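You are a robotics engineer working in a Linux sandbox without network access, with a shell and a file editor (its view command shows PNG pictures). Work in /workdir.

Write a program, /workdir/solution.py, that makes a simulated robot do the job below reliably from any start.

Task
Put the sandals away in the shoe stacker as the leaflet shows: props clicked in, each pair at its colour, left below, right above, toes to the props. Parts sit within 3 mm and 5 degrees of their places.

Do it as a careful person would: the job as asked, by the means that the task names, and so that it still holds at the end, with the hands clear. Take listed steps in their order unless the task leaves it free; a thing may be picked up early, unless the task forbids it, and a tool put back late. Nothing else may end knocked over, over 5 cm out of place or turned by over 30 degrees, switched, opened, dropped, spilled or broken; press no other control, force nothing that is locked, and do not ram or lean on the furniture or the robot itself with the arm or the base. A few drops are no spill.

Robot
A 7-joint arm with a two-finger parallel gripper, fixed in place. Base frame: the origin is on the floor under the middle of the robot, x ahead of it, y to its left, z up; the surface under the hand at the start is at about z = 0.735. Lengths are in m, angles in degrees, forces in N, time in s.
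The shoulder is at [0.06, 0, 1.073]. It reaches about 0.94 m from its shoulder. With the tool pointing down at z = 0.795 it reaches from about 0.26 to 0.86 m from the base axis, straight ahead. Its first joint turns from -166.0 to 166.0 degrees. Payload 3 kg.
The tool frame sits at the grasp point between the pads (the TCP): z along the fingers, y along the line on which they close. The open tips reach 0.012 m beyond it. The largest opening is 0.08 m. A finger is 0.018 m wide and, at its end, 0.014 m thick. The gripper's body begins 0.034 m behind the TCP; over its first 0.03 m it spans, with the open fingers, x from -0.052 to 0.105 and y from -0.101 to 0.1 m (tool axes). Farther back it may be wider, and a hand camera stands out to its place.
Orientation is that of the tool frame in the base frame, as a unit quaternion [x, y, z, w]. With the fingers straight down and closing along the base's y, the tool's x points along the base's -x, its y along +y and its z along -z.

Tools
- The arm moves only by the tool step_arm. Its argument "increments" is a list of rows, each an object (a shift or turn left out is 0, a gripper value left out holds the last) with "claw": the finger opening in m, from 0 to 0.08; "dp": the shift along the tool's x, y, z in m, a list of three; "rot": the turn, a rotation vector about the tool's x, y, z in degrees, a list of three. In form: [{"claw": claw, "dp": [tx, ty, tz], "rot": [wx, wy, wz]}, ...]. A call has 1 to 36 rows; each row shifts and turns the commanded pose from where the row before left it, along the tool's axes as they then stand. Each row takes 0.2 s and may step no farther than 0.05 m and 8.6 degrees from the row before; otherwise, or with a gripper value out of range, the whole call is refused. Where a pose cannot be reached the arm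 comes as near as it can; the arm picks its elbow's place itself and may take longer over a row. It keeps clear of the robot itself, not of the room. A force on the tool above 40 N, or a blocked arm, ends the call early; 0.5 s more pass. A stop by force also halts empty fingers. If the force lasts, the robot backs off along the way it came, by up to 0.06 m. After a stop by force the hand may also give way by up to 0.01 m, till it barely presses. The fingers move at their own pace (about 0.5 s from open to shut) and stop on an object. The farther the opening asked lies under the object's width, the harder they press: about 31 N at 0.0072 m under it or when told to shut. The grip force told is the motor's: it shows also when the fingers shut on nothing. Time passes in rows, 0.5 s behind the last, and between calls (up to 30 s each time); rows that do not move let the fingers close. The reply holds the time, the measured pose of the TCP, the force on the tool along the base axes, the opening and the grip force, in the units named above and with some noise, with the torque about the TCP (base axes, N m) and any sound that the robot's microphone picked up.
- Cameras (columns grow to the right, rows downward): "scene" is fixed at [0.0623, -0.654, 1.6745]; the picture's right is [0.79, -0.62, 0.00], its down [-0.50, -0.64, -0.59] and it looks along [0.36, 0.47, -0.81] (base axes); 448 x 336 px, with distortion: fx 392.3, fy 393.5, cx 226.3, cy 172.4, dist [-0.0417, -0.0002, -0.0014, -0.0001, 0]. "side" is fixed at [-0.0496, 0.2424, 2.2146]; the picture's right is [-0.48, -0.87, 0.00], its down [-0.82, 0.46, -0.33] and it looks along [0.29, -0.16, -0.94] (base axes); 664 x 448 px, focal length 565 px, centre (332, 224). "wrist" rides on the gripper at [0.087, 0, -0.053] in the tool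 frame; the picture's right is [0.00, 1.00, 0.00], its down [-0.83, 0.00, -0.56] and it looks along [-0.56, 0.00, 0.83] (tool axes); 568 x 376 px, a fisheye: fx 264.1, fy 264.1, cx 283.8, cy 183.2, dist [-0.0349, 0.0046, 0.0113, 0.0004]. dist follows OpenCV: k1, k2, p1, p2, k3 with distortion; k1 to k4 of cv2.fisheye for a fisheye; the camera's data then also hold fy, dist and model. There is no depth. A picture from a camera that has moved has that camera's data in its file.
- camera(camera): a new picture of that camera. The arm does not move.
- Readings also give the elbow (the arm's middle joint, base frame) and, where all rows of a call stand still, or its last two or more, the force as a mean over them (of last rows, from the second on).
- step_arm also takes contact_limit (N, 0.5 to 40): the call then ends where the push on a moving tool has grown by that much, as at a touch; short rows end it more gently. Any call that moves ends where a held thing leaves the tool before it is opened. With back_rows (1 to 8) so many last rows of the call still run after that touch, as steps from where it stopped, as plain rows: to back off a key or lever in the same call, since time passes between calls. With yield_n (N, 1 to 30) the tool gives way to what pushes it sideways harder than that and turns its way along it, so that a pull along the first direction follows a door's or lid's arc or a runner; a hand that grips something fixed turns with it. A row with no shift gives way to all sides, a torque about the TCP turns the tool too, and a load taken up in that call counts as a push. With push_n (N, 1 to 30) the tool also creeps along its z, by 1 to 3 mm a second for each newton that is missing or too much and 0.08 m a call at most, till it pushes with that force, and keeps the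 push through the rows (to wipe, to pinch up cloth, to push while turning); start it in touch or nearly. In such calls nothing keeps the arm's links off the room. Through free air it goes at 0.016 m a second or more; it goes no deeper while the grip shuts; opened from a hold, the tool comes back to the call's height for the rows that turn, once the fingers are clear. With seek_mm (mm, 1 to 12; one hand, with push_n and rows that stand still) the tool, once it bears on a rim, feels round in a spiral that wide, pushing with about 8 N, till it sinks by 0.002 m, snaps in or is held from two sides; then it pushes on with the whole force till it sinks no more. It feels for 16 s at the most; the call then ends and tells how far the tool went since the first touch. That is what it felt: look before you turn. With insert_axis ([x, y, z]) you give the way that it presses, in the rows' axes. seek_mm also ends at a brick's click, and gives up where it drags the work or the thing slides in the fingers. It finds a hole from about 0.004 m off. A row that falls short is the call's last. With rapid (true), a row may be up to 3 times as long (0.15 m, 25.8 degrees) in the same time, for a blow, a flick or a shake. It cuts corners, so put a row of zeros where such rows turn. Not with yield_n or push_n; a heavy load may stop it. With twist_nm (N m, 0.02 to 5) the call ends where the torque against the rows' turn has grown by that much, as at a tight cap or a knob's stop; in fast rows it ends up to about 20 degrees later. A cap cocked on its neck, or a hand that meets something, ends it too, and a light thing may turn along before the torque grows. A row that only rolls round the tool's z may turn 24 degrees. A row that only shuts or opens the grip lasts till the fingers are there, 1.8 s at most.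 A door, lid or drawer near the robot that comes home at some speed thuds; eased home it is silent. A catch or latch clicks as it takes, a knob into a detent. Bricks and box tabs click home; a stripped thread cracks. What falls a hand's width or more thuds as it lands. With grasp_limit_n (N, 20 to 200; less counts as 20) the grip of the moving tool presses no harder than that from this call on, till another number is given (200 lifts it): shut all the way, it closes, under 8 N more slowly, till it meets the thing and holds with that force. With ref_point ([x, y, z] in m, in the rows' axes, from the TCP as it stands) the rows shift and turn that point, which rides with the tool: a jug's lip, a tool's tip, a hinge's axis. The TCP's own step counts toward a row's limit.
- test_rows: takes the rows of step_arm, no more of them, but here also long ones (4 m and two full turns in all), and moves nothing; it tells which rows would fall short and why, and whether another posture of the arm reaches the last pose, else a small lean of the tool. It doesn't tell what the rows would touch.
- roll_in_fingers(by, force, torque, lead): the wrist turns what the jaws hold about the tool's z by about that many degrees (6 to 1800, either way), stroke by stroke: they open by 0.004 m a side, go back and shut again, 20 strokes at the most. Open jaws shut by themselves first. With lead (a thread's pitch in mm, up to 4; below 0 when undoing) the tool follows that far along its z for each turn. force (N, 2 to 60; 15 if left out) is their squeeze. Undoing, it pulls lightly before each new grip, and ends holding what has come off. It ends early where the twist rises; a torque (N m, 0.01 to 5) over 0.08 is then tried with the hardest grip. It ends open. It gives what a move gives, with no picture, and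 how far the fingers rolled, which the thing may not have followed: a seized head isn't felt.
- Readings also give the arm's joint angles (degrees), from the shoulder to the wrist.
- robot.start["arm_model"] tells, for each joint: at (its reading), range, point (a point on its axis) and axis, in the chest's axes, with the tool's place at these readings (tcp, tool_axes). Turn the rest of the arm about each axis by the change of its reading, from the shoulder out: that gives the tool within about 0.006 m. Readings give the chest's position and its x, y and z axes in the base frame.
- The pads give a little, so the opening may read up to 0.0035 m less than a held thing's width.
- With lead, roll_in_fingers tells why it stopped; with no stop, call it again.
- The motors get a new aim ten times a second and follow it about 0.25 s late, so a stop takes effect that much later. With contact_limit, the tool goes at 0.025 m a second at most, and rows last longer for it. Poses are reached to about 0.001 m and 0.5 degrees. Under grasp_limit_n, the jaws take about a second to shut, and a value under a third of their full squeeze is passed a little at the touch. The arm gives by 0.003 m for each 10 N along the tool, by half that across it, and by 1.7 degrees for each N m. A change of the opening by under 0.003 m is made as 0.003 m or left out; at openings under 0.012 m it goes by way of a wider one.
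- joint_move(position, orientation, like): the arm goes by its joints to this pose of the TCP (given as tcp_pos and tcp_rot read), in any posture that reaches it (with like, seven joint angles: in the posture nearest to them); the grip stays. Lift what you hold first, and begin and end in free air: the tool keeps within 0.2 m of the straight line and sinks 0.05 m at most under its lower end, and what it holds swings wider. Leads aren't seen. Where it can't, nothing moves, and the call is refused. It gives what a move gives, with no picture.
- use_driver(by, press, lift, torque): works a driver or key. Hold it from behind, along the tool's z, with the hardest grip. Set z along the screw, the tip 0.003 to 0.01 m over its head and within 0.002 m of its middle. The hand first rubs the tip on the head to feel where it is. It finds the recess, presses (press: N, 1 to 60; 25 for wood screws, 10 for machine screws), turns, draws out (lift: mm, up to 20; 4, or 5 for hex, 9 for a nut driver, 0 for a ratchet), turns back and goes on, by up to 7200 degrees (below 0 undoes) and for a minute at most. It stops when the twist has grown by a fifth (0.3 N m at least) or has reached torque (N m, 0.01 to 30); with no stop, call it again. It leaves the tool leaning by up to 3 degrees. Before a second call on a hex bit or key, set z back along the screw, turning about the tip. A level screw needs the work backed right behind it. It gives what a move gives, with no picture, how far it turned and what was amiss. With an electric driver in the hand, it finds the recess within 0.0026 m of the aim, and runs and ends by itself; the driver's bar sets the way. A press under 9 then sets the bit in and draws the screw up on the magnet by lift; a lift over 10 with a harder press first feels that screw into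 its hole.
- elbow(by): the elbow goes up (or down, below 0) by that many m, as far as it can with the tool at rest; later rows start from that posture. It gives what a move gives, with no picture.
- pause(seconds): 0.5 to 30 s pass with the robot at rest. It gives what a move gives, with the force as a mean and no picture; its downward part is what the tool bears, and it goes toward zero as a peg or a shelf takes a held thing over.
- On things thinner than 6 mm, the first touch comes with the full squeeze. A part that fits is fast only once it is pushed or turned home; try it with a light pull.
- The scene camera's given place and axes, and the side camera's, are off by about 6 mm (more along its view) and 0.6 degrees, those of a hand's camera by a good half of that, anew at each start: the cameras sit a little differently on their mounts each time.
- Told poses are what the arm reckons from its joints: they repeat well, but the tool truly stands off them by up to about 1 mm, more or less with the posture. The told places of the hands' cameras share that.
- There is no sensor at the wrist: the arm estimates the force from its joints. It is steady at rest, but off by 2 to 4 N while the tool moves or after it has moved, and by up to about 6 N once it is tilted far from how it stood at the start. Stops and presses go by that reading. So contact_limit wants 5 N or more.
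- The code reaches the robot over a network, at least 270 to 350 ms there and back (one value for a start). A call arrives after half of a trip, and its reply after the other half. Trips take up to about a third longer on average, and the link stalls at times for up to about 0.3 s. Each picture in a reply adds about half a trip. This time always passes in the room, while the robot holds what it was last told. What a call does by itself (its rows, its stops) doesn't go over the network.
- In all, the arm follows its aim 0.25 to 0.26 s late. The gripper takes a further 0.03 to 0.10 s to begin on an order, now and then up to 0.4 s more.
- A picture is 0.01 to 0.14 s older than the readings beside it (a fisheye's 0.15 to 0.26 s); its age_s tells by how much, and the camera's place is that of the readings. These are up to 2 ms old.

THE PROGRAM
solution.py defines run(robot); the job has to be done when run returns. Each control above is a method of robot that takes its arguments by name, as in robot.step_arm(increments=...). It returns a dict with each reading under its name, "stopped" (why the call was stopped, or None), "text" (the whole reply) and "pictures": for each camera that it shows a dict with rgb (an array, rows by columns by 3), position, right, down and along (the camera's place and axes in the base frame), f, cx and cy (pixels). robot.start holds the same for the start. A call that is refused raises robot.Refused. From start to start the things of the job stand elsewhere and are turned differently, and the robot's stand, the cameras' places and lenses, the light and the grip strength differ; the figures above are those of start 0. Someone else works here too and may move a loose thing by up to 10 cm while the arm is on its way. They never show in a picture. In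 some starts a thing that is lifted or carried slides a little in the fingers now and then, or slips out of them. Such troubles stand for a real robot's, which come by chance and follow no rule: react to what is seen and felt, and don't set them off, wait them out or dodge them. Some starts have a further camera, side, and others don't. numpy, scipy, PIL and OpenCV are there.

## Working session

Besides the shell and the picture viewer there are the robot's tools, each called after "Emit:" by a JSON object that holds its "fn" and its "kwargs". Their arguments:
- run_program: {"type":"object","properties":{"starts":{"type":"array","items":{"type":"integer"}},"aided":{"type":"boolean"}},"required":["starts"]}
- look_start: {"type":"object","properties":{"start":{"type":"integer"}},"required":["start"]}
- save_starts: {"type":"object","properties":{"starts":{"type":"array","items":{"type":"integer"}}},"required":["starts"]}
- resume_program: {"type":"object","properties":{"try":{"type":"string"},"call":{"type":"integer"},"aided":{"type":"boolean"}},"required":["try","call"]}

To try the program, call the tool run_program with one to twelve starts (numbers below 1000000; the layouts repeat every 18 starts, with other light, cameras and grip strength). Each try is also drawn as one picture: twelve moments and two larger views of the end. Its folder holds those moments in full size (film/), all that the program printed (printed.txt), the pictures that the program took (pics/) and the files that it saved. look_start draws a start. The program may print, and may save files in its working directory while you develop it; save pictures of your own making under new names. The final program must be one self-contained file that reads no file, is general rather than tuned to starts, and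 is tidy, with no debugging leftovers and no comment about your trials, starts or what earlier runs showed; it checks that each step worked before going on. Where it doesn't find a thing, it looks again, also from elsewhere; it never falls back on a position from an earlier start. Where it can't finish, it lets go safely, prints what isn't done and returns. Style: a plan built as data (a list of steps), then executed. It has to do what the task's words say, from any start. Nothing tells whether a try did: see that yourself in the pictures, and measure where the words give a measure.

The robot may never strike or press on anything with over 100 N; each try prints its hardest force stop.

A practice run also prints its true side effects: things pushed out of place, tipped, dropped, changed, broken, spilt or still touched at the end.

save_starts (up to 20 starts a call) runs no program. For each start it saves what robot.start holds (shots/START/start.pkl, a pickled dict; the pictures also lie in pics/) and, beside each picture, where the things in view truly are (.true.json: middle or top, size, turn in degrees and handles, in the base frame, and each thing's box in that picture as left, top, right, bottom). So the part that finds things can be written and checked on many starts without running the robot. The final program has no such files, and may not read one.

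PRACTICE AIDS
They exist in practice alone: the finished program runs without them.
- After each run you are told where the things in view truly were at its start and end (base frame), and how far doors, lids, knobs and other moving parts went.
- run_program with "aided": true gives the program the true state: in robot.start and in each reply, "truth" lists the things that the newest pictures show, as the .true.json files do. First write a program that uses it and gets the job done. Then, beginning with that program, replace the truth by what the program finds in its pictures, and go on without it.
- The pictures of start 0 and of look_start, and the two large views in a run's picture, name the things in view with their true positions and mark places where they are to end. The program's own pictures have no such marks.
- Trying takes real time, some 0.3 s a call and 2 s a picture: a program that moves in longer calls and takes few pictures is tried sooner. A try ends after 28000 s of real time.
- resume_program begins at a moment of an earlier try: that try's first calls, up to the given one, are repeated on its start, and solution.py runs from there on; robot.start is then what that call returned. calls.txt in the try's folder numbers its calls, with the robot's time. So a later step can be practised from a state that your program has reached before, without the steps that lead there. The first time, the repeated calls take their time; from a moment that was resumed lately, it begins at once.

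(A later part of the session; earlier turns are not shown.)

```bash
cd /workdir; cat src/a_geometry.py src/b_shapes.py
```

```text
"""Put the sandals away in the shoe stacker, as its leaflet shows.

The parts are found by fitting their known shapes to pictures from the hand camera. Lengths are
in millimetres and angles in degrees; a pose is a 4x4 matrix in the robot's base frame.
"""
from collections import namedtuple
from contextlib import suppress
from copy import copy
from itertools import islice, product

import cv2
import numpy as np
from numpy.linalg import inv, norm
from scipy.interpolate import CubicSpline
from scipy.optimize import least_squares
from scipy.spatial.transform import Rotation


# ------------------------------------------------------------------------------------ geometry

UP = np.array([0.0, 0.0, 1.0])


def pose(x=0, y=0, z=0, yaw=0, pitch=0, roll=0):
    """A pose from its place and angles; a positive pitch raises its x axis."""
    T = np.eye(4)
    T[:3, :3] = Rotation.from_euler('ZYX', [yaw, -pitch, roll], degrees=True).as_matrix()
    T[:3, 3] = x, y, z
    return T


def nudge(step):
    """The pose, or poses, of a shift and a rotation vector (six numbers)."""
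    step = np.asarray(step, float)
    T = np.tile(np.eye(4), step.shape[:-1] + (1, 1))
    T[..., :3, :3] = Rotation.from_rotvec(step[..., 3:], degrees=True).as_matrix()
    T[..., :3, 3] = step[..., :3]
    return T


def offset(A, B):
    """The shift and rotation vector that lead from pose A to pose B, along A's axes."""
    D = inv(A) @ B
    return np.r_[D[:3, 3], Rotation.from_matrix(D[:3, :3]).as_rotvec(degrees=True)]


def apply(T, points):
    return points @ T[..., :3, :3].swapaxes(-1, -2) + T[..., None, :3, 3]


def raised(T, by):
    T = T.copy()
    T[2, 3] += by
    return T


def backed(hand, by):
    """A hand pose drawn back as steeply as its pads can slide along what is between them."""
    way = UP - hand[:3, 1] * hand[2, 1]
    return pose(*by * way / (norm(way) + 1e-9)) @ hand


def at_height(T, z):
    return raised(T, z - T[2, 3])


def wrap(angle):
    return (angle + 180) % 360 - 180


def heading(T):
    """The direction, seen from above, at right angles to the pose's y axis."""
    return np.degrees(np.arctan2(-T[0, 1], T[1, 1]))


def slant(T):
    """The angle between a pose's z axis and the vertical."""
    return np.degrees(np.arccos(np.clip(T[2, 2], -1, 1)))


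def lattice(xs, ys, zs):
    return np.array(list(product(xs, ys, zs)), float)


def boxes(*spans):
    """Boxes from spans (x0, x1, y0, y1, z0, z1), each as the map of the unit cube onto it."""
    spans = np.array(spans, float).reshape(-1, 3, 2)
    B = np.tile(np.eye(4), (len(spans), 1, 1))
    B[:, range(3), range(3)] = abs(spans[..., 1] - spans[..., 0]) / 2
    B[:, :3, 3] = spans.mean(2)
    return B


def corners(solids):
    return apply(solids, lattice((-1, 1), (-1, 1), (-1, 1))).reshape(-1, 3)


def gap(A, B):
    """The clearance between two sets of boxes, at most 60; below zero where they overlap."""
    reach = [abs(S[:, :3, :3]).sum(2) for S in (A, B)]
    apart = A[:, None, :3, 3] - B[None, :, :3, 3]
    i, j = np.nonzero((abs(apart) - reach[0][:, None] - reach[1]).max(2) < 60)
    if not len(i):
        return 60.0
    a, b = A[i, :3, :3].swapaxes(1, 2), B[j, :3, :3].swapaxes(1, 2)
    axes = np.hstack([a, b, np.cross(a[:, :, None], b[:, None]).reshape(-1, 9, 3)])
    length = norm(axes, axis=2)
    spans = abs(axes @ np.hstack([a, b]).swapaxes(1, 2)).sum(2)
    clear = (abs(axes @ apart[i, j, :, None])[..., 0] - spans) / np.maximum(length, 1e-6)
    return min(60.0, np.where(length > 1e-3, clear, -np.inf).max(1).min())


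def hidden(points, eye, solids):
    """Which of the points are hidden from the eye by the boxes."""
    into = inv(solids)
    inner = 1 - 0.6 / norm(solids[:, :3, :3], axis=1)[:, None]
    start = apply(into, points)
    way = apply(into, eye[None]) - start + 1e-9
    t0, t1 = (-inner - start) / way, (inner - start) / way
    enter, leave = np.minimum(t0, t1).max(2), np.maximum(t0, t1).min(2)
    return ((leave > np.maximum(enter, 0)) & (enter < 1)).any(0)


# -------------------------------------------------------------------------------------- shapes

RED, YELLOW, BLUE, VIVID, PALE, SLATE, DARK, LINE = range(8)
COLOURS = {'yellow': YELLOW, 'red': RED, 'blue': BLUE}

# edges: rows of a point, the edge's direction, the way to its paler side (zero if not known) and
#   from where it shows: 1 only from its paler side, -1 only from the other, 0 from anywhere.
# patches: (points, tint, weight); a negative weight says that the points must not show the tint.
# under: the shape as it shows when it lies upside down, if that is known.
Shape = namedtuple('Shape', 'edges patches solids under', defaults=[None])


def facing(shape, T):
    """The shape as it shows from above when it has this pose."""
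    return shape.under if shape.under and slant(T) > 115 else shape


def line(*stops, paler=0, rim=False, step=3.0, margin=1.5):
    """Edge rows along straight pieces; paler is 1 or -1 for the left or right side, or 'up'."""
    rows = []
    for a, b in zip(np.array(stops[:-1], float), np.array(stops[1:], float)):
        length = norm(b - a)
        way = (b - a) / length
        side = UP if paler == 'up' else paler * np.cross(UP, way)
        for s in np.linspace(margin, length - margin, max(2, round(length / step))):
            rows.append([*(a + s * way), *way, *side, rim])
    return np.array(rows)


def ring(x0, x1, y0, y1, z, **options):
    return line((x0, y0, z), (x1, y0, z), (x1, y1, z), (x0, y1, z), (x0, y0, z), **options)


def posts(xs, ys, z0, z1):
    return np.vstack([line((x, y, z0), (x, y, z1)) for x, y in product(xs, ys)])


def curve(stops, count, closed=False):
    """Edge rows along a smooth curve through the stops."""
    stops = np.array(stops + stops[:1] if closed else stops, float)
    along = np.r_[0, np.cumsum(norm(np.diff(stops, axis=0), axis=1))]
    spline = CubicSpline(along, stops, bc_type='periodic' if closed else 'natural')
    s = (np.arange(count) + 0.5) * along[-1] / count
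    way = spline(s, 1) / norm(spline(s, 1), axis=1)[:, None]
    return np.c_[spline(s), way, np.zeros((count, 4))]


def placed(edges, T):
    turn = T[:3, :3].T
    return np.c_[apply(T, edges[:, :3]), edges[:, 3:6] @ turn, edges[:, 6:9] @ turn, edges[:, 9]]


def joined(*members):
    """One shape out of (shape, pose) pairs."""
    return Shape(np.vstack([placed(shape.edges, T) for shape, T in members]),
                 [(apply(T, points), tint, weight) for shape, T in members for points, tint, weight in shape.patches],
                 np.concatenate([T @ shape.solids for shape, T in members]))


BAYS = (100, 0, -100)


def base_shape():
    """Origin: the middle of the middle bay. x runs from the cradles to the sockets."""
    edges, solids = [], [(-117.5, 117.5, -155, 155, -14.5, -0.5)]
    for y in BAYS:
        socket, cradle = (88.4, 113.5, y - 24.5, y + 24.5), (-111.5, -88.9, y - 34, y + 34)
        edges += [ring(-82.4, 82.4, y - 31.9, y + 31.9, 0, step=6, margin=12),
                  ring(-75.1, 75.1, y - 24.8, y + 24.8, 0, paler=1, step=6, margin=9),
                  ring(*socket, 12.7, paler=1, rim=True), ring(*socket, 0.4, paler='up', step=4),
                  ring(92.8, 109.1, y - 20.2, y + 20.2, 12.7, paler=-1),
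                  line((-88.9, y + 34, 26.6), (-111.5, y + 34, 26.6), (-111.5, y - 34, 26.6),
                       (-88.9, y - 34, 26.6), paler=1, rim=True, step=4),
                  line((-88.9, y - 29, 19), (-88.9, y + 29, 19), paler=1, rim=True, step=4),
                  ring(*cradle, 0.4, paler='up', step=4)]
        solids += [(*socket, 0, 12.7), (*cradle, 0, 19), (-111.5, -107.1, y - 34, y + 34, 19, 26.6),
                   (-111.5, -88.9, y + 30.1, y + 34, 19, 26.6), (-111.5, -88.9, y - 34, y - 30.1, 19, 26.6)]
    patches = [(np.vstack([BAY_FRAME + (0, y, 0) for y in BAYS]), VIVID, 2),
               (lattice((-60, 0, 60), [y + d for y in BAYS for d in (-14, 14)], (0,)), PALE, 1),
               (lattice((-100, -30, 30, 100), (-145, -50, 50, 145), (0,)), DARK, 1),
               (lattice((-100,), [y + d for y in BAYS for d in (-25, 0, 25)], (20,)), PALE, 1)]
    return Shape(np.vstack(edges), patches, boxes(*solids))


def prop_shape():
    """Origin: the middle of the tenon's foot. The ears stand apart along y."""
    t, w, ear, tenon, waist, shoulder = 7.55, 34.7, 30.4, 19.65, 14.8, 64.1
    edges = [ring(-t, t, -ear, ear, shoulder), ring(-t, t, ear, w, 75), ring(-t, t, -w, -ear, 75),
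             ring(-t, t, -tenon, tenon, 0), posts((-t, t), (-w, w), waist, 75),
             posts((-t, t), (-ear, ear), shoulder, 75), posts((-t, t), (-tenon, tenon), 0, waist)]
    for s in (-1, 1):
        edges.append(line((-t, s * tenon, waist), (-t, s * w, waist), (t, s * w, waist), (t, s * tenon, waist)))
    body = np.vstack([lattice((-4, 4), (-30, -10, 10, 30), (20, 40, 60)), lattice((0,), (-15, 15), (5,)),
                      lattice((0,), (-32.5, 32.5), (70,))])
    around = np.vstack([lattice((0,), (-43, 43), (20, 40, 60)), lattice((0,), (-15, 15), (80,)),
                        lattice((-17, 17), (-25, 0, 25), (20, 60))])
    solids = boxes((-t, t, -w, w, waist, shoulder), (-t, t, -tenon, tenon, 0, waist + 2),
                   (-t, t, ear, w, shoulder - 2, 75), (-t, t, -w, -ear, shoulder - 2, 75))
    return Shape(np.vstack(edges), [(body, SLATE, 2), (around, SLATE, -1)], solids)


def deck_shape():
    """Origin: the middle of the underside. x runs from the lip to the far end."""
    w, stripes = 28.8, -78.2 + 20 * np.arange(9)
    edges = [ring(-105.1, 111, -w, w, 8.9, paler=1, step=4), ring(-110.4, -105.1, -w, w, 20.5, step=6),
             ring(-111, 111, -w, w, 0.4, paler='up', step=5)]
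    for x, side in product(stripes, (-1, 1)):
        edges.append(line((x - 1.54 * side, -22, 9.3), (x - 1.54 * side, 22, 9.3), paler=side, step=8, margin=3))
    around = np.vstack([lattice((-80, -25, 25, 80), (-39, 39), (9,)), lattice((120,), (-15, 15), (9,))])
    patches = [(lattice((-88, -48, -8, 32, 72, 104), (-23, 23), (9,)), PALE, 2),
               (lattice(stripes, (-12, 12), (9,)), LINE, 1),
               (lattice((-108,), (-20, 0, 20), (21,)), PALE, -0.5), (around, PALE, -1)]
    return Shape(np.vstack(edges), patches, boxes((-111, 111, -w, w, 0, 9), (-110.6, -105, -w, w, 7, 20.6)))


def sandal_shape(tint, side):
    """Origin: the middle of the sole's underside. x runs to the toe; side is 1 for a left one."""
    outline = curve([(x, side * y, 14.1 + 0.72 * (x / 80 + (x / 80) ** 2)) for x, y in INSOLE], 110, closed=True)
    outline[:, 6:9] = side * np.cross(UP, outline[:, 3:6])
    edges = [outline[(outline[:, 0] < 17) | (outline[:, 0] > 58)],
             line(*[(x, y, 13.7) for x, y in LETTERS[side]], paler=-1, step=5.5, margin=1.2)]
    for x, middle, outward, shows, heights in ((20, 1.1, -1, -1, (39.5, 36.1, 29)), (20, 1.1, -1, 1, (36.8, 33, 22.6)),
                                               (52.2, -1.3, 1, -1, (34.4, 31.7, 25.8)), (52.2, -1.3, 1, 1, (31.7, 28.6, 19.5))):
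        edges.append(curve([(x, side * middle + y, heights[k]) for y, k in zip((-24, -16, 0, 16, 24), (2, 1, 0, 1, 2))], 14))
        edges[-1][:, 6:] = outward, 0, 0, shows
    strap = np.vstack([lattice((25, 36, 47), (-7, 7), (35,)), lattice((25, 36, 47), (-22, 22), (28,))])
    patches = [(strap, tint, 2), (lattice((-69, -28, -12, 2, 66), (-9 * side, 9 * side), (14,)), PALE, 1),
               (outline[::6, :3] - 1.5 * outline[::6, 6:9] - UP, tint, 1),
               (lattice((-58, -49, -40), (2.7,), (14,)), LINE, 0.5)]
    sole = boxes((-80, 5, -20.8 * side, 25 * side, 0, 13.5), (5, 66, -29.5, 29.5, 0, 13.5),
                 (66, 80, -22.5 * side, 17.5 * side, 0, 13.5))
    arch = [pose(36, y, z, pitch=pitch, roll=-roll) @ boxes((-16, 16, -half, half, -3.5, 0))[0]
            for y, z, pitch, roll, half in ((0, 36.6, -9, 0, 10), (15, 34, -7, 25, 9), (-15, 34, -7, -25, 9),
                                            (26, 22.5, 0, 68, 10), (-26, 22.5, 0, -68, 10))]
    solids, along, outward = np.array([*sole, *arch]), outline[:, 3:6], -outline[:, 6:9]
    rim = (outline[:, :3] + 3 * outward) * (1, 1, 0)
    under = Shape(np.vstack([np.c_[rim + z * UP, along, outward, np.full(len(rim), shows)] for z, shows in ((0.5, -1), (9, 1))]),
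                  [(lattice(range(-65, 66, 26), (-7 * side, 11 * side), (0,)), tint, 2.5),
                   ((rim - 4 * outward)[::6], tint, 2), ((rim + 12 * outward)[::6], tint, -1)], solids)
    return Shape(np.vstack(edges), patches, solids, under)


def leaflet_shape():
    """Origin: the middle of the bottom edge. It is known by its dark picture of the stacker from above."""
    face = pose(pitch=60)
    patches = [(lattice((73,), (y,), (0,)), tint, 0.5) for y, tint in ((-82, RED), (-126, YELLOW), (-170, BLUE))]
    patches += [(lattice((30, 70, 110), (-62, -104, -148, -190), (0,)), DARK, 1),
                (lattice((10, 45, 100), (-48, -82, -126, -170, -202), (0,)), PALE, 1)]
    return Shape(placed(ring(17.5, 121.5, -194.5, -57, 0, paler=-1), face),
                 [(apply(face, points), tint, weight) for points, tint, weight in patches],
                 face @ boxes((0, 306, -210, 210, -12, -1)))


def board_shape():
    """Origin: the middle of the top."""
    inside = np.vstack([lattice((-165, 165), range(-400, 401, 50), (0,)), lattice(range(-150, 151, 30), (-440, 440), (0,))])
    outside = np.vstack([lattice((185,), range(-400, 401, 50), (0,)), lattice(range(-150, 151, 30), (-460, 460), (0,))])
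    return Shape(ring(-175, 175, -450, 450, 0, paler=-1, step=10), [(inside, DARK, 1), (outside, DARK, -1)],
                 boxes((-175, 175, -450, 450, -8, 0)))


BAY_FRAME = np.vstack([lattice((-50, 0, 50), (-28.4, 28.4), (0,)), lattice((-79, 79), (0,), (0,))])
INSOLE = [(-77, 2.1), (-73.8, -9.7), (-64.9, -16.7), (-53.4, -18.3), (-33.4, -17.7), (-13.4, -17.5),
          (1.7, -19.6), (19.9, -23.9), (36.7, -25.8), (53.4, -25.5), (67.5, -21.9), (75.5, -13.8),
          (77, -2.9), (74.3, 8.1), (65.6, 17.2), (53.6, 22.9), (36.5, 25), (16.6, 25.6),
          (1.7, 23.5), (-13.4, 22.2), (-33.4, 22.1), (-53.3, 21.7), (-64.2, 19.4), (-72.4, 12.8)]
LETTERS = {1: [(-35.4, 4.8), (-60.5, 4.8), (-60.5, -5.2), (-56.5, -5.2), (-56.5, 0.1), (-35.4, 0.1), (-35.4, 4.8)],
           -1: [(-35.4, 5.4), (-60.5, 5.4), (-60.5, -6.3), (-37.9, -6.3), (-35.4, -3.3), (-35.4, 5.4)]}
BASE, PROP, DECK, LEAFLET, BOARD = base_shape(), prop_shape(), deck_shape(), leaflet_shape(), board_shape()
```

```bash
cd /workdir; cat src/c_vision.py
```

```text
# -------------------------------------------------------------------------------------- vision

def ramp(value, low, high):
    return np.clip((value - low) / (high - low), 0, 1)


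def sample(image, pixels, mode=cv2.INTER_LINEAR):
    """The image's values at an array of (column, row) places with two leading axes."""
    return cv2.remap(image, pixels.astype(np.float32), None, mode)


class View:
    """A picture from the hand camera, with the lens and the place that it was taken from."""

    def __init__(self, picture, hand, fingers, mount):
        self.told = np.eye(4)
        axes = np.array([picture['right'], picture['down'], picture['along']]).T
        self.told[:3, :3] = Rotation.from_matrix(axes).as_matrix()
        self.told[:3, 3] = np.array(picture['position']) * 1000
        self.camera = self.told @ mount
        self.focal = np.array([picture['f'], picture['fy']])
        self.centre = np.array([picture['cx'], picture['cy']])
        self.bend = np.r_[picture['dist'][::-1], 1]
        self.rgb = cv2.GaussianBlur(picture['rgb'].astype(np.float32), (0, 0), 0.7)
        r, g, b = self.rgb.transpose(2, 0, 1)
        self.layers = np.dstack([(r + g + b) / 3, 1.5 * (b - r), 1.5 * g - 0.75 * (r + b), self.rgb.min(2)])
        rows, columns = np.indices(r.shape)
        palm = self.project(apply(hand, lattice((-23,), range(-150, 151, 10), (34,))))
        self.field = np.float32((np.hypot(columns - self.centre[0], rows - self.centre[1]) < 268) & (rows > 7)
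                                & (rows < np.minimum(np.interp(columns, *palm.T), len(r) - 8)))
        self.fingers, self.tints = hand @ fingers, None
        self.free = self.field * (rows < len(r) - 40) * self.beside(self.fingers)

    def beside(self, solids):
        """A map that is 0 where the boxes show and 1 elsewhere."""
        mask = np.ones_like(self.field)
        for solid in solids:
            outline = cv2.convexHull(self.project(apply(solid, lattice(*[(-1.1, 0, 1.1)] * 3))).astype(np.int32))
            cv2.fillConvexPoly(mask, outline, 0)
        return mask

    def without(self, solids):
        """This view with the tints blanked where the boxes show."""
        view, mask = copy(self), self.beside(solids)
        view.free, view.tints = self.free * mask, [tint * mask for tint in self.tints]
        return view

    def project(self, points, camera=None):
        camera = self.camera if camera is None else camera
        q = (points - camera[:3, 3]) @ camera[:3, :3]
        radius = np.hypot(q[..., 0], q[..., 1]) + 1e-9
        angle = np.minimum(np.arctan2(radius, q[..., 2]), 1.5)
        scale = angle * np.polyval(self.bend, angle * angle) / radius
        return self.centre + self.focal * q[..., :2] * scale[..., None]

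    def sees(self, points, solids=()):
        seen = sample(self.field, self.project(points)[None])[0] > 0.5
        seen[seen] = ~hidden(points[seen], self.camera[:3, 3], np.array([*self.fingers, *solids]))
        return seen

    def sees_edges(self, edges, solids):
        on_paler_side = ((self.camera[:3, 3] - edges[:, :3]) * edges[:, 6:9]).sum(1)
        return self.sees(edges[:, :3], solids) & (on_paler_side * edges[:, 9] >= 0)

    def classify(self, grey):
        """Make a map for each tint. Colours count relative to the grey board as it is lit nearby."""
        rgb = (cv2.GaussianBlur(self.rgb, (0, 0), 0.8) + 3) / np.float32(grey + 3)
        coarse = np.log(rgb[::4, ::4])
        level = coarse.mean(2, keepdims=True)
        board = (abs(coarse - level).max(2) < 0.035) * (abs(level[..., 0]) < 0.42) * self.free[::4, ::4]
        sums = cv2.GaussianBlur(np.dstack([coarse * board[..., None], board]), (0, 0), 14)
        rgb /= cv2.resize(np.exp(sums[..., :3] / (sums[..., 3:] + 0.02)), rgb.shape[1::-1])
        r, g, b = rgb.transpose(2, 0, 1)
        light, low, cool = rgb.mean(2), self.layers[..., 3], np.log(b / r)
        red = ramp(1 - np.maximum(g, b) / r, 0.25, 0.45) * ramp(r, 0.5, 0.8)
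        yellow = ramp(1 - b / g, 0.2, 0.4) * ramp(g / r, 0.65, 0.75) * ramp(g, 0.7, 1.0)
        blue = ramp(1 - r / b, 0.22, 0.42)
        vivid = np.maximum.reduce([red, yellow, blue])
        unlined = cv2.morphologyEx(light, cv2.MORPH_CLOSE, np.ones((7, 7)))
        pale = ramp(unlined, 1.15, 1.45) * (1 - vivid)
        slate = np.maximum(ramp(cool, 0.025, 0.075), ramp(light, 0.8, 0.65) * ramp(cool, -0.05, 0))
        slate *= ramp(cool, 0.35, 0.25) * ramp(light, 1.6, 1.35)
        dark = ramp(light, 1.3, 1.0) * (1 - vivid)
        around = cv2.morphologyEx(low, cv2.MORPH_CLOSE, np.ones((11, 11)))
        thin = cv2.dilate(ramp(1 - (low + 5) / (around + 5), 0.08, 0.22), np.ones((3, 3)))
        thin *= ramp(unlined, 0.6, 0.9) * (1 - vivid)
        self.tints = [m * self.free for m in (red, yellow, blue, vivid, pale, slate, dark, thin)]

    def find_edges(self, edges, reach):
        """For each edge row: the way across it in the picture, how far off it shows, how clearly.

        Distances are in pixels or, very close to the camera, in larger grains.
        """
        at, ahead, beside = self.project(edges[:, :3] + [[[0]], [[0.1]], [[0]]] * edges[:, 3:6]
                                         + [[[0]], [[0]], [[0.1]]] * edges[:, 6:9])
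        along = (ahead - at) / (norm(ahead - at, axis=1)[:, None] + 1e-9)
        across = along[:, ::-1] * (-1, 1)
        paler = np.sign(((beside - at) * across).sum(1))[:, None]
        steps = np.arange(-reach - 1.5, reach + 1.6, 0.5)
        grain = np.maximum(1, 100 / norm(edges[:, :3] - self.camera[:3, 3], axis=1))[:, None]
        trace = at[:, None] + steps[:, None] * (grain * across)[:, None]
        profile = sum(sample(self.layers, trace + k * along[:, None], cv2.INTER_CUBIC) for k in (-1.5, 0, 1.5)) / 3
        rise = profile[:, 4:] - profile[:, :-4]
        rise = np.where(paler == 0, norm(rise[..., :3], axis=2), paler * rise[..., 3])
        before, middle, after = rise[:, :-2], rise[:, 1:-1], rise[:, 2:]
        strength = ramp(middle / (profile[:, 3:-3, 0] + 30), 0.02, 0.15) * (middle >= before) * (middle > after)
        strength *= np.sqrt(ramp(middle / (middle.max(1, keepdims=True) + 1e-6), 0, 0.7))
        pick = np.arange(len(edges)), (strength / (1 + (steps[3:-3] / reach) ** 2)).argmax(1)
        bend = np.minimum(before[pick] - 2 * middle[pick] + after[pick], -1e-6)
        shift = steps[3:-3][pick[1]] + np.clip(0.25 * (before[pick] - after[pick]) / bend, -0.25, 0.25)
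        return across / grain, shift, strength[pick]


def fit(shape, guess, views, doubt, others=(), reaches=(8, 5, 3, 3, 2, 2)):
    """Draw a pose onto the shape's edges in the views.

    doubt is how far the guess may be off along and about its own axes. Returns the pose, the
    share of the edges in sight that were found, and how many are in sight.
    """
    shape, T, share, count = facing(shape, guess), guess, 0.0, 0
    prior = 1 / np.square(doubt)
    tries = nudge(np.eye(6) * 0.01)
    for k, reach in enumerate(reaches):
        edges = placed(shape.edges, T)
        if k % 3 == 0:
            solids = np.array([*(T @ shape.solids), *others])
            sight = [(view, view.sees_edges(edges, solids)) for view in views]
        rows = []
        for view, seen in sight:
            if seen.any():
                across, shift, strength = view.find_edges(edges[seen], reach)
                moves = view.project(apply(T @ tries, shape.edges[seen, :3])) - view.project(edges[seen, :3])
                rows.append(np.c_[(moves * across).sum(2).T / 0.01, shift, strength])
        if not rows:
            return guess, 0.0, 0
        J, shift, strength = np.split(np.vstack(rows), [6, 7], axis=1)
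        shift, strength, step = shift[:, 0], strength[:, 0], np.zeros(6)
        for scale in np.array([1, 0.5, 0.25]) * reach:
            weight = strength / (1 + ((shift - J @ step) / scale) ** 2) ** 2 / reach
            step = np.linalg.solve(J.T * weight @ J + np.diag(prior),
                                   J.T * weight @ shift - prior * offset(guess, T))
        T, count = T @ nudge(step), len(shift)
        share = np.mean(ramp(strength, 0, 0.5) * ramp(abs(shift - J @ step), 1.6, 0.8))
    return T, share, count


def likeness(shape, poses, views):
    """For each pose and each patch of the shape, how well the pictures show its tint (0 to 1)."""
    marks = []
    for points, tint, weight in shape.patches:
        world = apply(poses, points)
        pixels = [view.project(world) for view in views]
        shown = sum(sample(view.tints[tint], p) for view, p in zip(views, pixels))
        seen = sum(sample(view.free, p) for view, p in zip(views, pixels))
        mean = (shown / np.maximum(seen, 1)).mean(1)
        marks.append(mean if weight > 0 else 1 - mean)
    return np.array(marks).T


def home_in(shape, guess, views, doubt):
    """Move a rough pose to where the shape's patches suit the pictures best."""
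    shape = facing(shape, guess)
    weights = np.array([abs(weight) for _, _, weight in shape.patches])
    chance, mean, spread = np.random.default_rng(0), np.zeros(6), np.diag(np.square(doubt))
    for _ in range(8):
        steps = chance.multivariate_normal(mean, spread, 200)
        marks = likeness(shape, guess @ nudge(steps), views) @ weights - 0.01 * np.square(steps / doubt).sum(1)
        best = steps[np.argsort(-marks)[:25]]
        mean, spread = best.mean(0), 0.7 * np.cov(best.T) + 0.3 * spread
    return guess @ nudge(mean)


class Survey:
    """Several views, flattened onto level grids, on which shapes are slid about to find them."""
    CELL = 4.0

    def __init__(self, views, frame, half):
        self.views, self.frame, self.levels = views, frame, {}
        xs, ys = (np.arange(-h, h + 1, self.CELL) for h in half)
        self.grid = lattice(xs, ys, (0,)).reshape(len(xs), len(ys), 3)

    def level(self, z):
        """Each tint's map at this height, as a mean over the views."""
        if z not in self.levels:
            world = apply(self.frame, self.grid + (0, 0, z))
            shown, seen = 0, 1e-3
            for view in self.views:
                pixels, ray = view.project(world), view.camera[:3, 3] - world
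                weight = np.float32((200 * ray[..., 2]) ** 2 / np.square(ray).sum(2) ** 2)
                shown = shown + weight * np.array([sample(m, pixels) for m in view.tints])
                seen = seen + weight * sample(view.free, pixels)
            self.levels[z] = np.pad(shown / seen, ((0, 0), (80, 80), (80, 80)))
        return self.levels[z]

    def candidates(self, shape, attitude, count, turns=48, span=360):
        """The likeliest poses of a shape that rests in this attitude, turned about the vertical."""
        rows, columns = self.grid.shape[:2]
        poses = [pose(yaw=yaw) @ attitude for yaw in np.arange(turns) * span / turns]
        marks = np.zeros((turns, rows, columns), np.float32)
        for mark, T in zip(marks, poses):
            for points, tint, weight in facing(shape, T).patches:
                total = np.zeros_like(mark)
                for i, j, k in np.round(apply(T, points) / (self.CELL, self.CELL, 6)).astype(int):
                    total += self.level(6 * k)[tint, 80 + i:80 + i + rows, 80 + j:80 + j + columns]
                mark += total * (weight / len(points))
        found = []
        for _ in range(count):
            k, i, j = np.unravel_index(marks.argmax(), marks.shape)
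            found.append((marks[k, i, j], self.frame @ pose(*self.grid[i, j]) @ poses[k]))
            near = np.arange(k - turns // 8, k + turns // 8 + 1) % turns
            marks[near, max(i - 7, 0):i + 8, max(j - 7, 0):j + 8] = -9
        return found
```

```bash
cd /workdir; cat src/d_arm.py src/g_job.py
```

```text
# ----------------------------------------------------------------------------------------- arm

# A hand pose has its origin at the TCP, z from the fingers to the wrist and the camera towards -x.
TO_TOOL = np.diag([-1.0, 1.0, -1.0, 1.0])
PALM = boxes((-52, 52, -101, 101, 34, 100), (-108, -52, -45, 45, 34, 90), (-50, 50, -50, 50, 100, 260))
FOLDED = 168


class Trouble(Exception):
    """Something has not gone as planned, and things may lie otherwise than was thought."""


class OutOfReach(Trouble):
    """The arm cannot go where it was to go."""


class Stuck(Trouble):
    """There is no way on, unless another look shows things otherwise."""


def fingers(opening):
    h = opening / 2
    return boxes(*[span for s in (-1, 1) for span in ((-9, 9, s * h, s * (h + 14), -12, 10),
                                                      (-10, 10, s * h, s * (h + 22), 10, 22),
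                                                      (-12, 12, s * (h + 4), s * (h + 32), 22, 36))])


class Linkage:
    """The arm's joints, for telling which poses it reaches, and how."""

    def __init__(self, start):
        model, chest, tool = start['arm_model'], np.eye(4), np.eye(4)
        chest[:3] = np.c_[np.array(start['chest axes']).T, np.array(start['chest position']) * 1000]
        tool[:3] = np.c_[Rotation.from_matrix(np.array(model['tool_axes']).T).as_matrix(),
                         np.array(model['tcp']) * 1000]
        self.at, self.hand = np.array(model['at']), chest @ tool @ TO_TOOL
        self.low, self.high = (np.array(model['range']) + (3, -3)).T
        self.low[3], self.high[3] = 42, FOLDED + 5
        self.points = apply(chest, np.array(model['point']) * 1000)
        self.axes = np.array(model['axis']) @ chest[:3, :3].T

    def forward(self, joints):
        """The hand's pose, and each joint's axis and a point on it."""
        T, axes, points = np.eye(4), [], []
        turns = nudge(np.c_[np.zeros((7, 3)), self.axes * (joints - self.at)[:, None]])
        for turn, axis, point in zip(turns, self.axes, self.points):
            axes.append(T[:3, :3] @ axis)
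            points.append(T[:3, :3] @ point + T[:3, 3])
            turn[:3, 3] = point - turn[:3, :3] @ point
            T = T @ turn
        return T @ self.hand, np.array(axes), np.array(points)

    def polar(self, T):
        """A pose's distance from the first joint's axis, and its bearing."""
        x, y = T[:2, 3] - self.points[0, :2]
        return np.hypot(x, y), np.degrees(np.arctan2(y, x))

    def solve(self, hand):
        """Joint angles that give this hand pose with the elbow well up, or None."""
        bearing = self.polar(hand @ pose(z=200))[1]
        last = (bearing - heading(hand) + 225) % 360 - 225
        joints = rest = np.clip([bearing, 20, 0, 115, 0, 55, last], self.low, self.high)
        for k in range(40):
            T, axes, points = self.forward(joints)
            miss = np.r_[hand[:3, 3] - T[:3, 3], 5 * T[:3, :3] @ offset(T, hand)[3:]]
            if k > 8 and norm(miss) < 0.5:
                return joints
            J = np.vstack([np.radians(np.cross(axes, T[:3, 3] - points)).T, 5 * axes.T])
            pull = (rest - joints) * (0.05, 0.05, 0.5, 0, 0.25, 0, 0) * (k < 8)
            free = np.ones(7)
            for _ in range(2):
                step = np.linalg.solve((J * free).T @ (J * free) + 0.03 * np.eye(7),
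                                       free * (J.T @ miss + 0.03 * pull))
                free = free * ((joints > self.low) | (step > 0)) * ((joints < self.high) | (step < 0))
            joints = np.clip(joints + step * min(1, 25 / abs(step).max()), self.low, self.high)
        return None

    def twist(self, joints):
        """How awkward a posture is: the elbow swung out or tightly folded, the wrist straight or at its limit."""
        if joints is None:
            return np.inf
        return (max(0, abs(joints[2]) - 20) / 50 + max(0, joints[3] - FOLDED) + max(0, 15 - joints[5]) / 20
                + 1.5 * (not self.low[6] + 5 < joints[6] < self.high[6] - 5))

    def eased(self, T):
        """The pose, moved outwards or inwards if the wrist would be too close to the shoulder or too far from it."""
        wrist = T @ pose(z=200)
        distance, bearing = self.polar(wrist)
        least = np.interp(self.points[1, 2] - wrist[2, 3], (-200, -100, 40, 95), (280, 325, 325, 250))
        shoulder = apply(inv(wrist), self.points[1:2])[0]
        stretch = np.hypot(norm(shoulder[:2]) - 88, shoulder[2] - 7)
        return pose(*pose(yaw=bearing)[:3, 0] * (max(0, least - distance) - max(0, stretch - 695))) @ T

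    def forearm(self, joints):
        """Boxes round the wrist joint and the forearm."""
        elbow, wrist = self.forward(joints)[2][3:5]
        places = [pose(*(wrist + share * (elbow - wrist))) for share in (0, 0.25, 0.5)]
        return np.array(places) @ boxes((-55, 55) * 3)


def between(start, goal, turn=None, step=30.0):
    """Poses at even steps on the straight way to the goal, turning by `turn` about the vertical."""
    turn = wrap(heading(goal) - heading(start)) if turn is None else turn
    lean = offset(pose(yaw=turn) @ start, goal) * (0, 0, 0, 1, 1, 1)
    shift = goal[:3, 3] - start[:3, 3]
    count = int(np.ceil(max(norm(shift) / step, (abs(turn) + norm(lean)) / 7, 1)))
    path = []
    for share in np.arange(1, count + 1) / count:
        path.append(pose(yaw=share * turn) @ start @ nudge(share * lean))
        path[-1][:3, 3] = start[:3, 3] + share * shift
    return path


class Arm:
    """Moves the hand from where it was last measured, and watches over what it holds."""

    def __init__(self, robot):
        self.robot, self.linkage = robot, Linkage(robot.start)
        self.holding, self.sounds, self.stopped = False, '', ''
        self.read(robot.start)

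    def read(self, reply):
        tool = np.eye(4)
        tool[:3] = np.c_[Rotation.from_quat(reply['tcp_rot']).as_matrix(), np.array(reply['tcp_pos']) * 1000]
        self.hand, self.joints = tool @ TO_TOOL, np.array(reply['joint angles'])
        self.opening, self.squeeze = reply['grip_width'] * 1000, reply['grasp_force']
        self.sounds += ''.join(row for row in reply['text'].splitlines() if row.startswith('heard'))

    def has_something(self):
        """Whether the fingers press on anything. A doubtful reading is taken a second time."""
        if self.squeeze < 2 or 'left the tool' in self.stopped:
            self.read(self.robot.pause(seconds=1))
        return self.squeeze >= 2 and self.opening > 1.2

    def rows(self, path):
        steps = [offset(A @ TO_TOOL, B @ TO_TOOL) for A, B in zip([self.hand, *path], path)]
        return [{'dp': (step[:3] / 1000).tolist(), 'rot': step[3:].tolist()} for step in steps]

    def send(self, rows, **options):
        """Run the rows; False if they were stopped."""
        for first in range(0, len(rows), 36):
            reply = self.robot.step_arm(increments=rows[first:first + 36], **options)
            self.read(reply)
            self.stopped = reply['stopped'] or ''
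            if self.holding and not self.has_something():
                raise Trouble('it slipped out of the fingers')
            if self.stopped:
                return False
        return True

    def can_follow(self, path):
        return 'fall short' not in self.robot.test_rows(increments=self.rows(path[::-1][::len(path) // 36 + 1][::-1]))['text']

    def follow(self, path):
        """Go along the path; a stop for a part that turns out to be still held does not end it."""
        for _ in range(4):
            if self.send(self.rows(path)):
                return
            if 'left the tool' not in self.stopped:
                break
            nearest = np.argmin([norm(offset(self.hand, T)) for T in path])
            path = between(self.hand, path[nearest]) + path[nearest + 1:]
        raise Trouble('the arm was stopped on its way')

    def glide(self, goal):
        self.follow(between(self.hand, goal, step=20))

    def settle(self, goal):
        """Go to a pose nearby, and take out what the arm falls short of it."""
        for _ in range(6):
            miss = offset(self.hand, goal)
            if norm(miss[:2]) < 0.55 and abs(miss[2]) < 1.5 and norm(miss[3:]) < 0.45:
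                break
            self.glide(goal if norm(miss) > 2.5 else self.hand @ nudge(0.6 * miss))

    def feel(self, goal, force, step=4.0):
        """Go slowly to the goal; False if the hand meets something first."""
        return self.send(self.rows(between(self.hand, goal, step=step)), contact_limit=force)

    def set_fingers(self, opening):
        self.send([{'claw': opening / 1000}])

    def swing(self, goal):
        """Go to a pose by the joints, if there is such a way, which also brings the elbow up."""
        joints, tool = self.linkage.solve(goal), goal @ TO_TOOL
        with suppress(self.robot.Refused):
            self.read(self.robot.joint_move(position=(tool[:3, 3] / 1000).tolist(),
                                            orientation=Rotation.from_matrix(tool[:3, :3]).as_quat().tolist(),
                                            like=(self.joints if joints is None else joints).tolist()))

    def turns(self, goal):
        """The two ways round to the goal's heading, first the one that suits the last joint."""
        short = wrap(heading(goal) - heading(self.hand))
        joints = self.linkage.solve(goal)
        bearings = wrap(self.linkage.polar(goal)[1] - self.linkage.polar(self.hand)[1])
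        suits = short if joints is None else bearings + self.joints[6] - joints[6]
        return sorted((short, short - np.copysign(360, short)), key=lambda turn: abs(turn - suits))


# ----------------------------------------------------------------------------------------- job

# Where the parts go, in the frame of their bay.
SOCKET, FLOOR, RAMP = pose(101), pose(), pose(2.9, 0, 44.3, pitch=12.8)
TREAD = RAMP @ pose(-18.7, 0, 9)

# hovers: the heights over its place at which the part is lined up. clicks: whether it is pushed home.
Step = namedtuple('Step', 'part bay place hovers clicks')
PLAN = [*(Step('prop', colour, SOCKET, (50, 19), True) for colour in COLOURS),
        *(Step(f'left {colour} sandal', colour, FLOOR, (45, 10), False) for colour in COLOURS),
        *(Step('deck', colour, RAMP, (45, 14), False) for colour in COLOURS),
        *(Step(f'right {colour} sandal', colour, TREAD, (45, 10), False) for colour in COLOURS)]
MOST_MISHAPS, MOST_TRIES = 30, 20


class Job(Handler):
    """Carries out the plan, always at the first step that does not hold yet."""

    def to_do(self):
        return [step for step in PLAN if not any(part.seated is step for part in self.scene.parts)]

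    def place(self, step):
        return pose(y=self.scene.bays[step.bay]) @ step.place

    def misfit(self, part, step, at):
        """How far off the step's place a pose in the base's frame is: (distance, angle)."""
        return min((misfit(self.place(step) @ twin, at) for twin in part.kind.twins), key=lambda miss: miss[1])

    def blocker(self, part, at, *but):
        """The uppermost other part that lies on a part, or in its way to another pose, if any."""
        over = self.scene.over(at @ part.kind.shape.solids, part, *but, depth=5.0 if at is part.pose else 1.5)
        return max(over, key=lambda other: other.solids()[:, 2, 3].min(), default=None)

    def obstacle(self, part, at, grips, *but):
        """A neighbour that keeps the hand from a part at this pose, if possible a loose one."""
        gaps = {other: gap(other.solids(), at @ part.kind.shape.solids) for other in self.scene.others(part, *but)}
        barred = not any(self.ways(part, at, grips))
        near = sorted((other for other in gaps if gaps[other] < 60 and not other.clicked and (barred or not other.seated)),
                      key=lambda other: (bool(other.seated), gaps[other]))
        for count, other in enumerate(near, 1):
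            if any(self.ways(part, at, grips, but=near[:count])):
                return other
        raise Stuck(f'the hand cannot get at the {part.kind.name}')

    def put_aside(self, part, target=None, shun=None, waiting=()):
        """Move a part to a free spot of the board, after whatever lies on it or keeps the hand from it."""
        for _ in range(6):
            other = self.blocker(part, part.pose, *waiting)
            found = None if other else self.stopover(part, target, shun)
            if not found:
                other = other or self.obstacle(part, part.pose, all_grips(part.kind), *waiting)
                self.put_aside(other, shun=part.solids(), waiting=(*waiting, part))
            elif self.approach(part, found[0]):
                self.pick(part, found[0].grip)
                return self.set_down(found[1])
        raise Trouble(f'the {part.kind.name} cannot be taken where it lies')

    def inspect(self, part, step, hand):
        """Look at a part that should be in its place, and count it as seated if it is."""
        scene = self.scene
        part.pose = scene.base @ self.place(step)
        part.seated = step if part.clicked else None
        views = [self.look_from(hand @ STAND_OFF)]
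        base = scene.sight_base(views)
        if base is None:
            raise Trouble('the base is not where it was')
        T, share, count = scene.sight(part, base @ self.place(step), views, (4, 4, 1.5, 2, 2, 4))
        if merit(part.kind.shape, T, share, count, views) < 0.55:
            part.lose()
            raise Trouble(f'the {step.part} is not to be seen in its place')
        if not part.clicked:
            distance, angle = self.misfit(part, step, inv(base) @ T)
            part.pose = scene.base @ inv(base) @ T
            part.seated = step if distance < 1.9 and angle < 3 and not step.clicks else None

    def put_in(self, step):
        for _ in range(3):
            goal = self.line_up(self.place(step) @ nudge(-self.held.drift), step.hovers)
            if self.click_in(goal) if step.clicks else self.lower(goal):
                return
        raise Trouble(f'the {step.part} does not go into its place')

    def attempt(self, step):
        """Do the step or, if something has to be done first, that."""
        scene = self.scene
        target = scene.base @ self.place(step)
        parts = [part for part in scene.others() if part.kind.name == step.part and not part.seated]
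        if not parts:
            raise Stuck(f'no {step.part} is to be seen')
        part = min(parts, key=lambda part: norm(part.pose[:3, 3] - target[:3, 3]))
        shun = np.concatenate([target @ part.kind.shape.solids, part.solids()])
        other = self.blocker(part, target) or self.blocker(part, part.pose)
        if other:
            return self.put_aside(other, shun=shun)
        distance, angle = self.misfit(part, step, inv(scene.base) @ part.pose)
        if distance < 4 and angle < 6 and not step.clicks:
            linkage = self.arm.linkage
            hands = [part.pose @ grip.pose for grip in part.kind.grips[:2]]
            self.inspect(part, step, min(hands, key=lambda T: linkage.twist(linkage.solve(T @ STAND_OFF))))
            if part.seated:
                return
        way = next(self.ways(part, part.pose, part.kind.grips, target), None)
        if way is None and any(self.ways(part, target, part.kind.grips)):
            return self.put_aside(part, target)
        if way is None:
            return self.put_aside(self.obstacle(part, target, part.kind.grips), shun=shun)
        if not self.approach(part, way):
            return
        distance, angle = self.misfit(part, step, inv(scene.base) @ part.pose)
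        self.pick(part, way.grip)
        if step.clicks and distance < 8 and angle < 10:
            self.click_in(self.arm.hand)
            part.clicked = part.clicked or distance < 2
        else:
            self.put_in(step)
        self.release()
        self.inspect(part, step, self.arm.hand)
        miss = offset(scene.base @ self.place(step), part.pose)
        if not part.seated and not step.clicks and norm(miss) < 6:
            part.drift = np.clip(part.drift + miss * (0.6, 0.6, 0, 0, 0, 0.6), -2.5, 2.5)

    def work(self):
        """Go on until a survey finds every step done, or until trying again is of no use."""
        tries, mishaps, sure = [0] * len(PLAN), 0, False
        while mishaps < MOST_MISHAPS and max(tries) <= MOST_TRIES:
            try:
                if not sure:
                    self.survey()
                    if not self.to_do():
                        return
                step = self.to_do()[0]
                tries[[s is step for s in PLAN].index(True)] += 1
                self.attempt(step)
                sure = bool(self.to_do())
            except (Trouble, self.robot.Refused) as trouble:
                print(f'Looking again: {trouble}')
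                mishaps, sure = mishaps + (6 if isinstance(trouble, Stuck) else 1), False
                self.let_go()


def run(robot):
    job = Job(robot)
    job.work()
    for step in job.to_do():
        print(f'Not done: the {step.part} in the {step.bay} bay')
```

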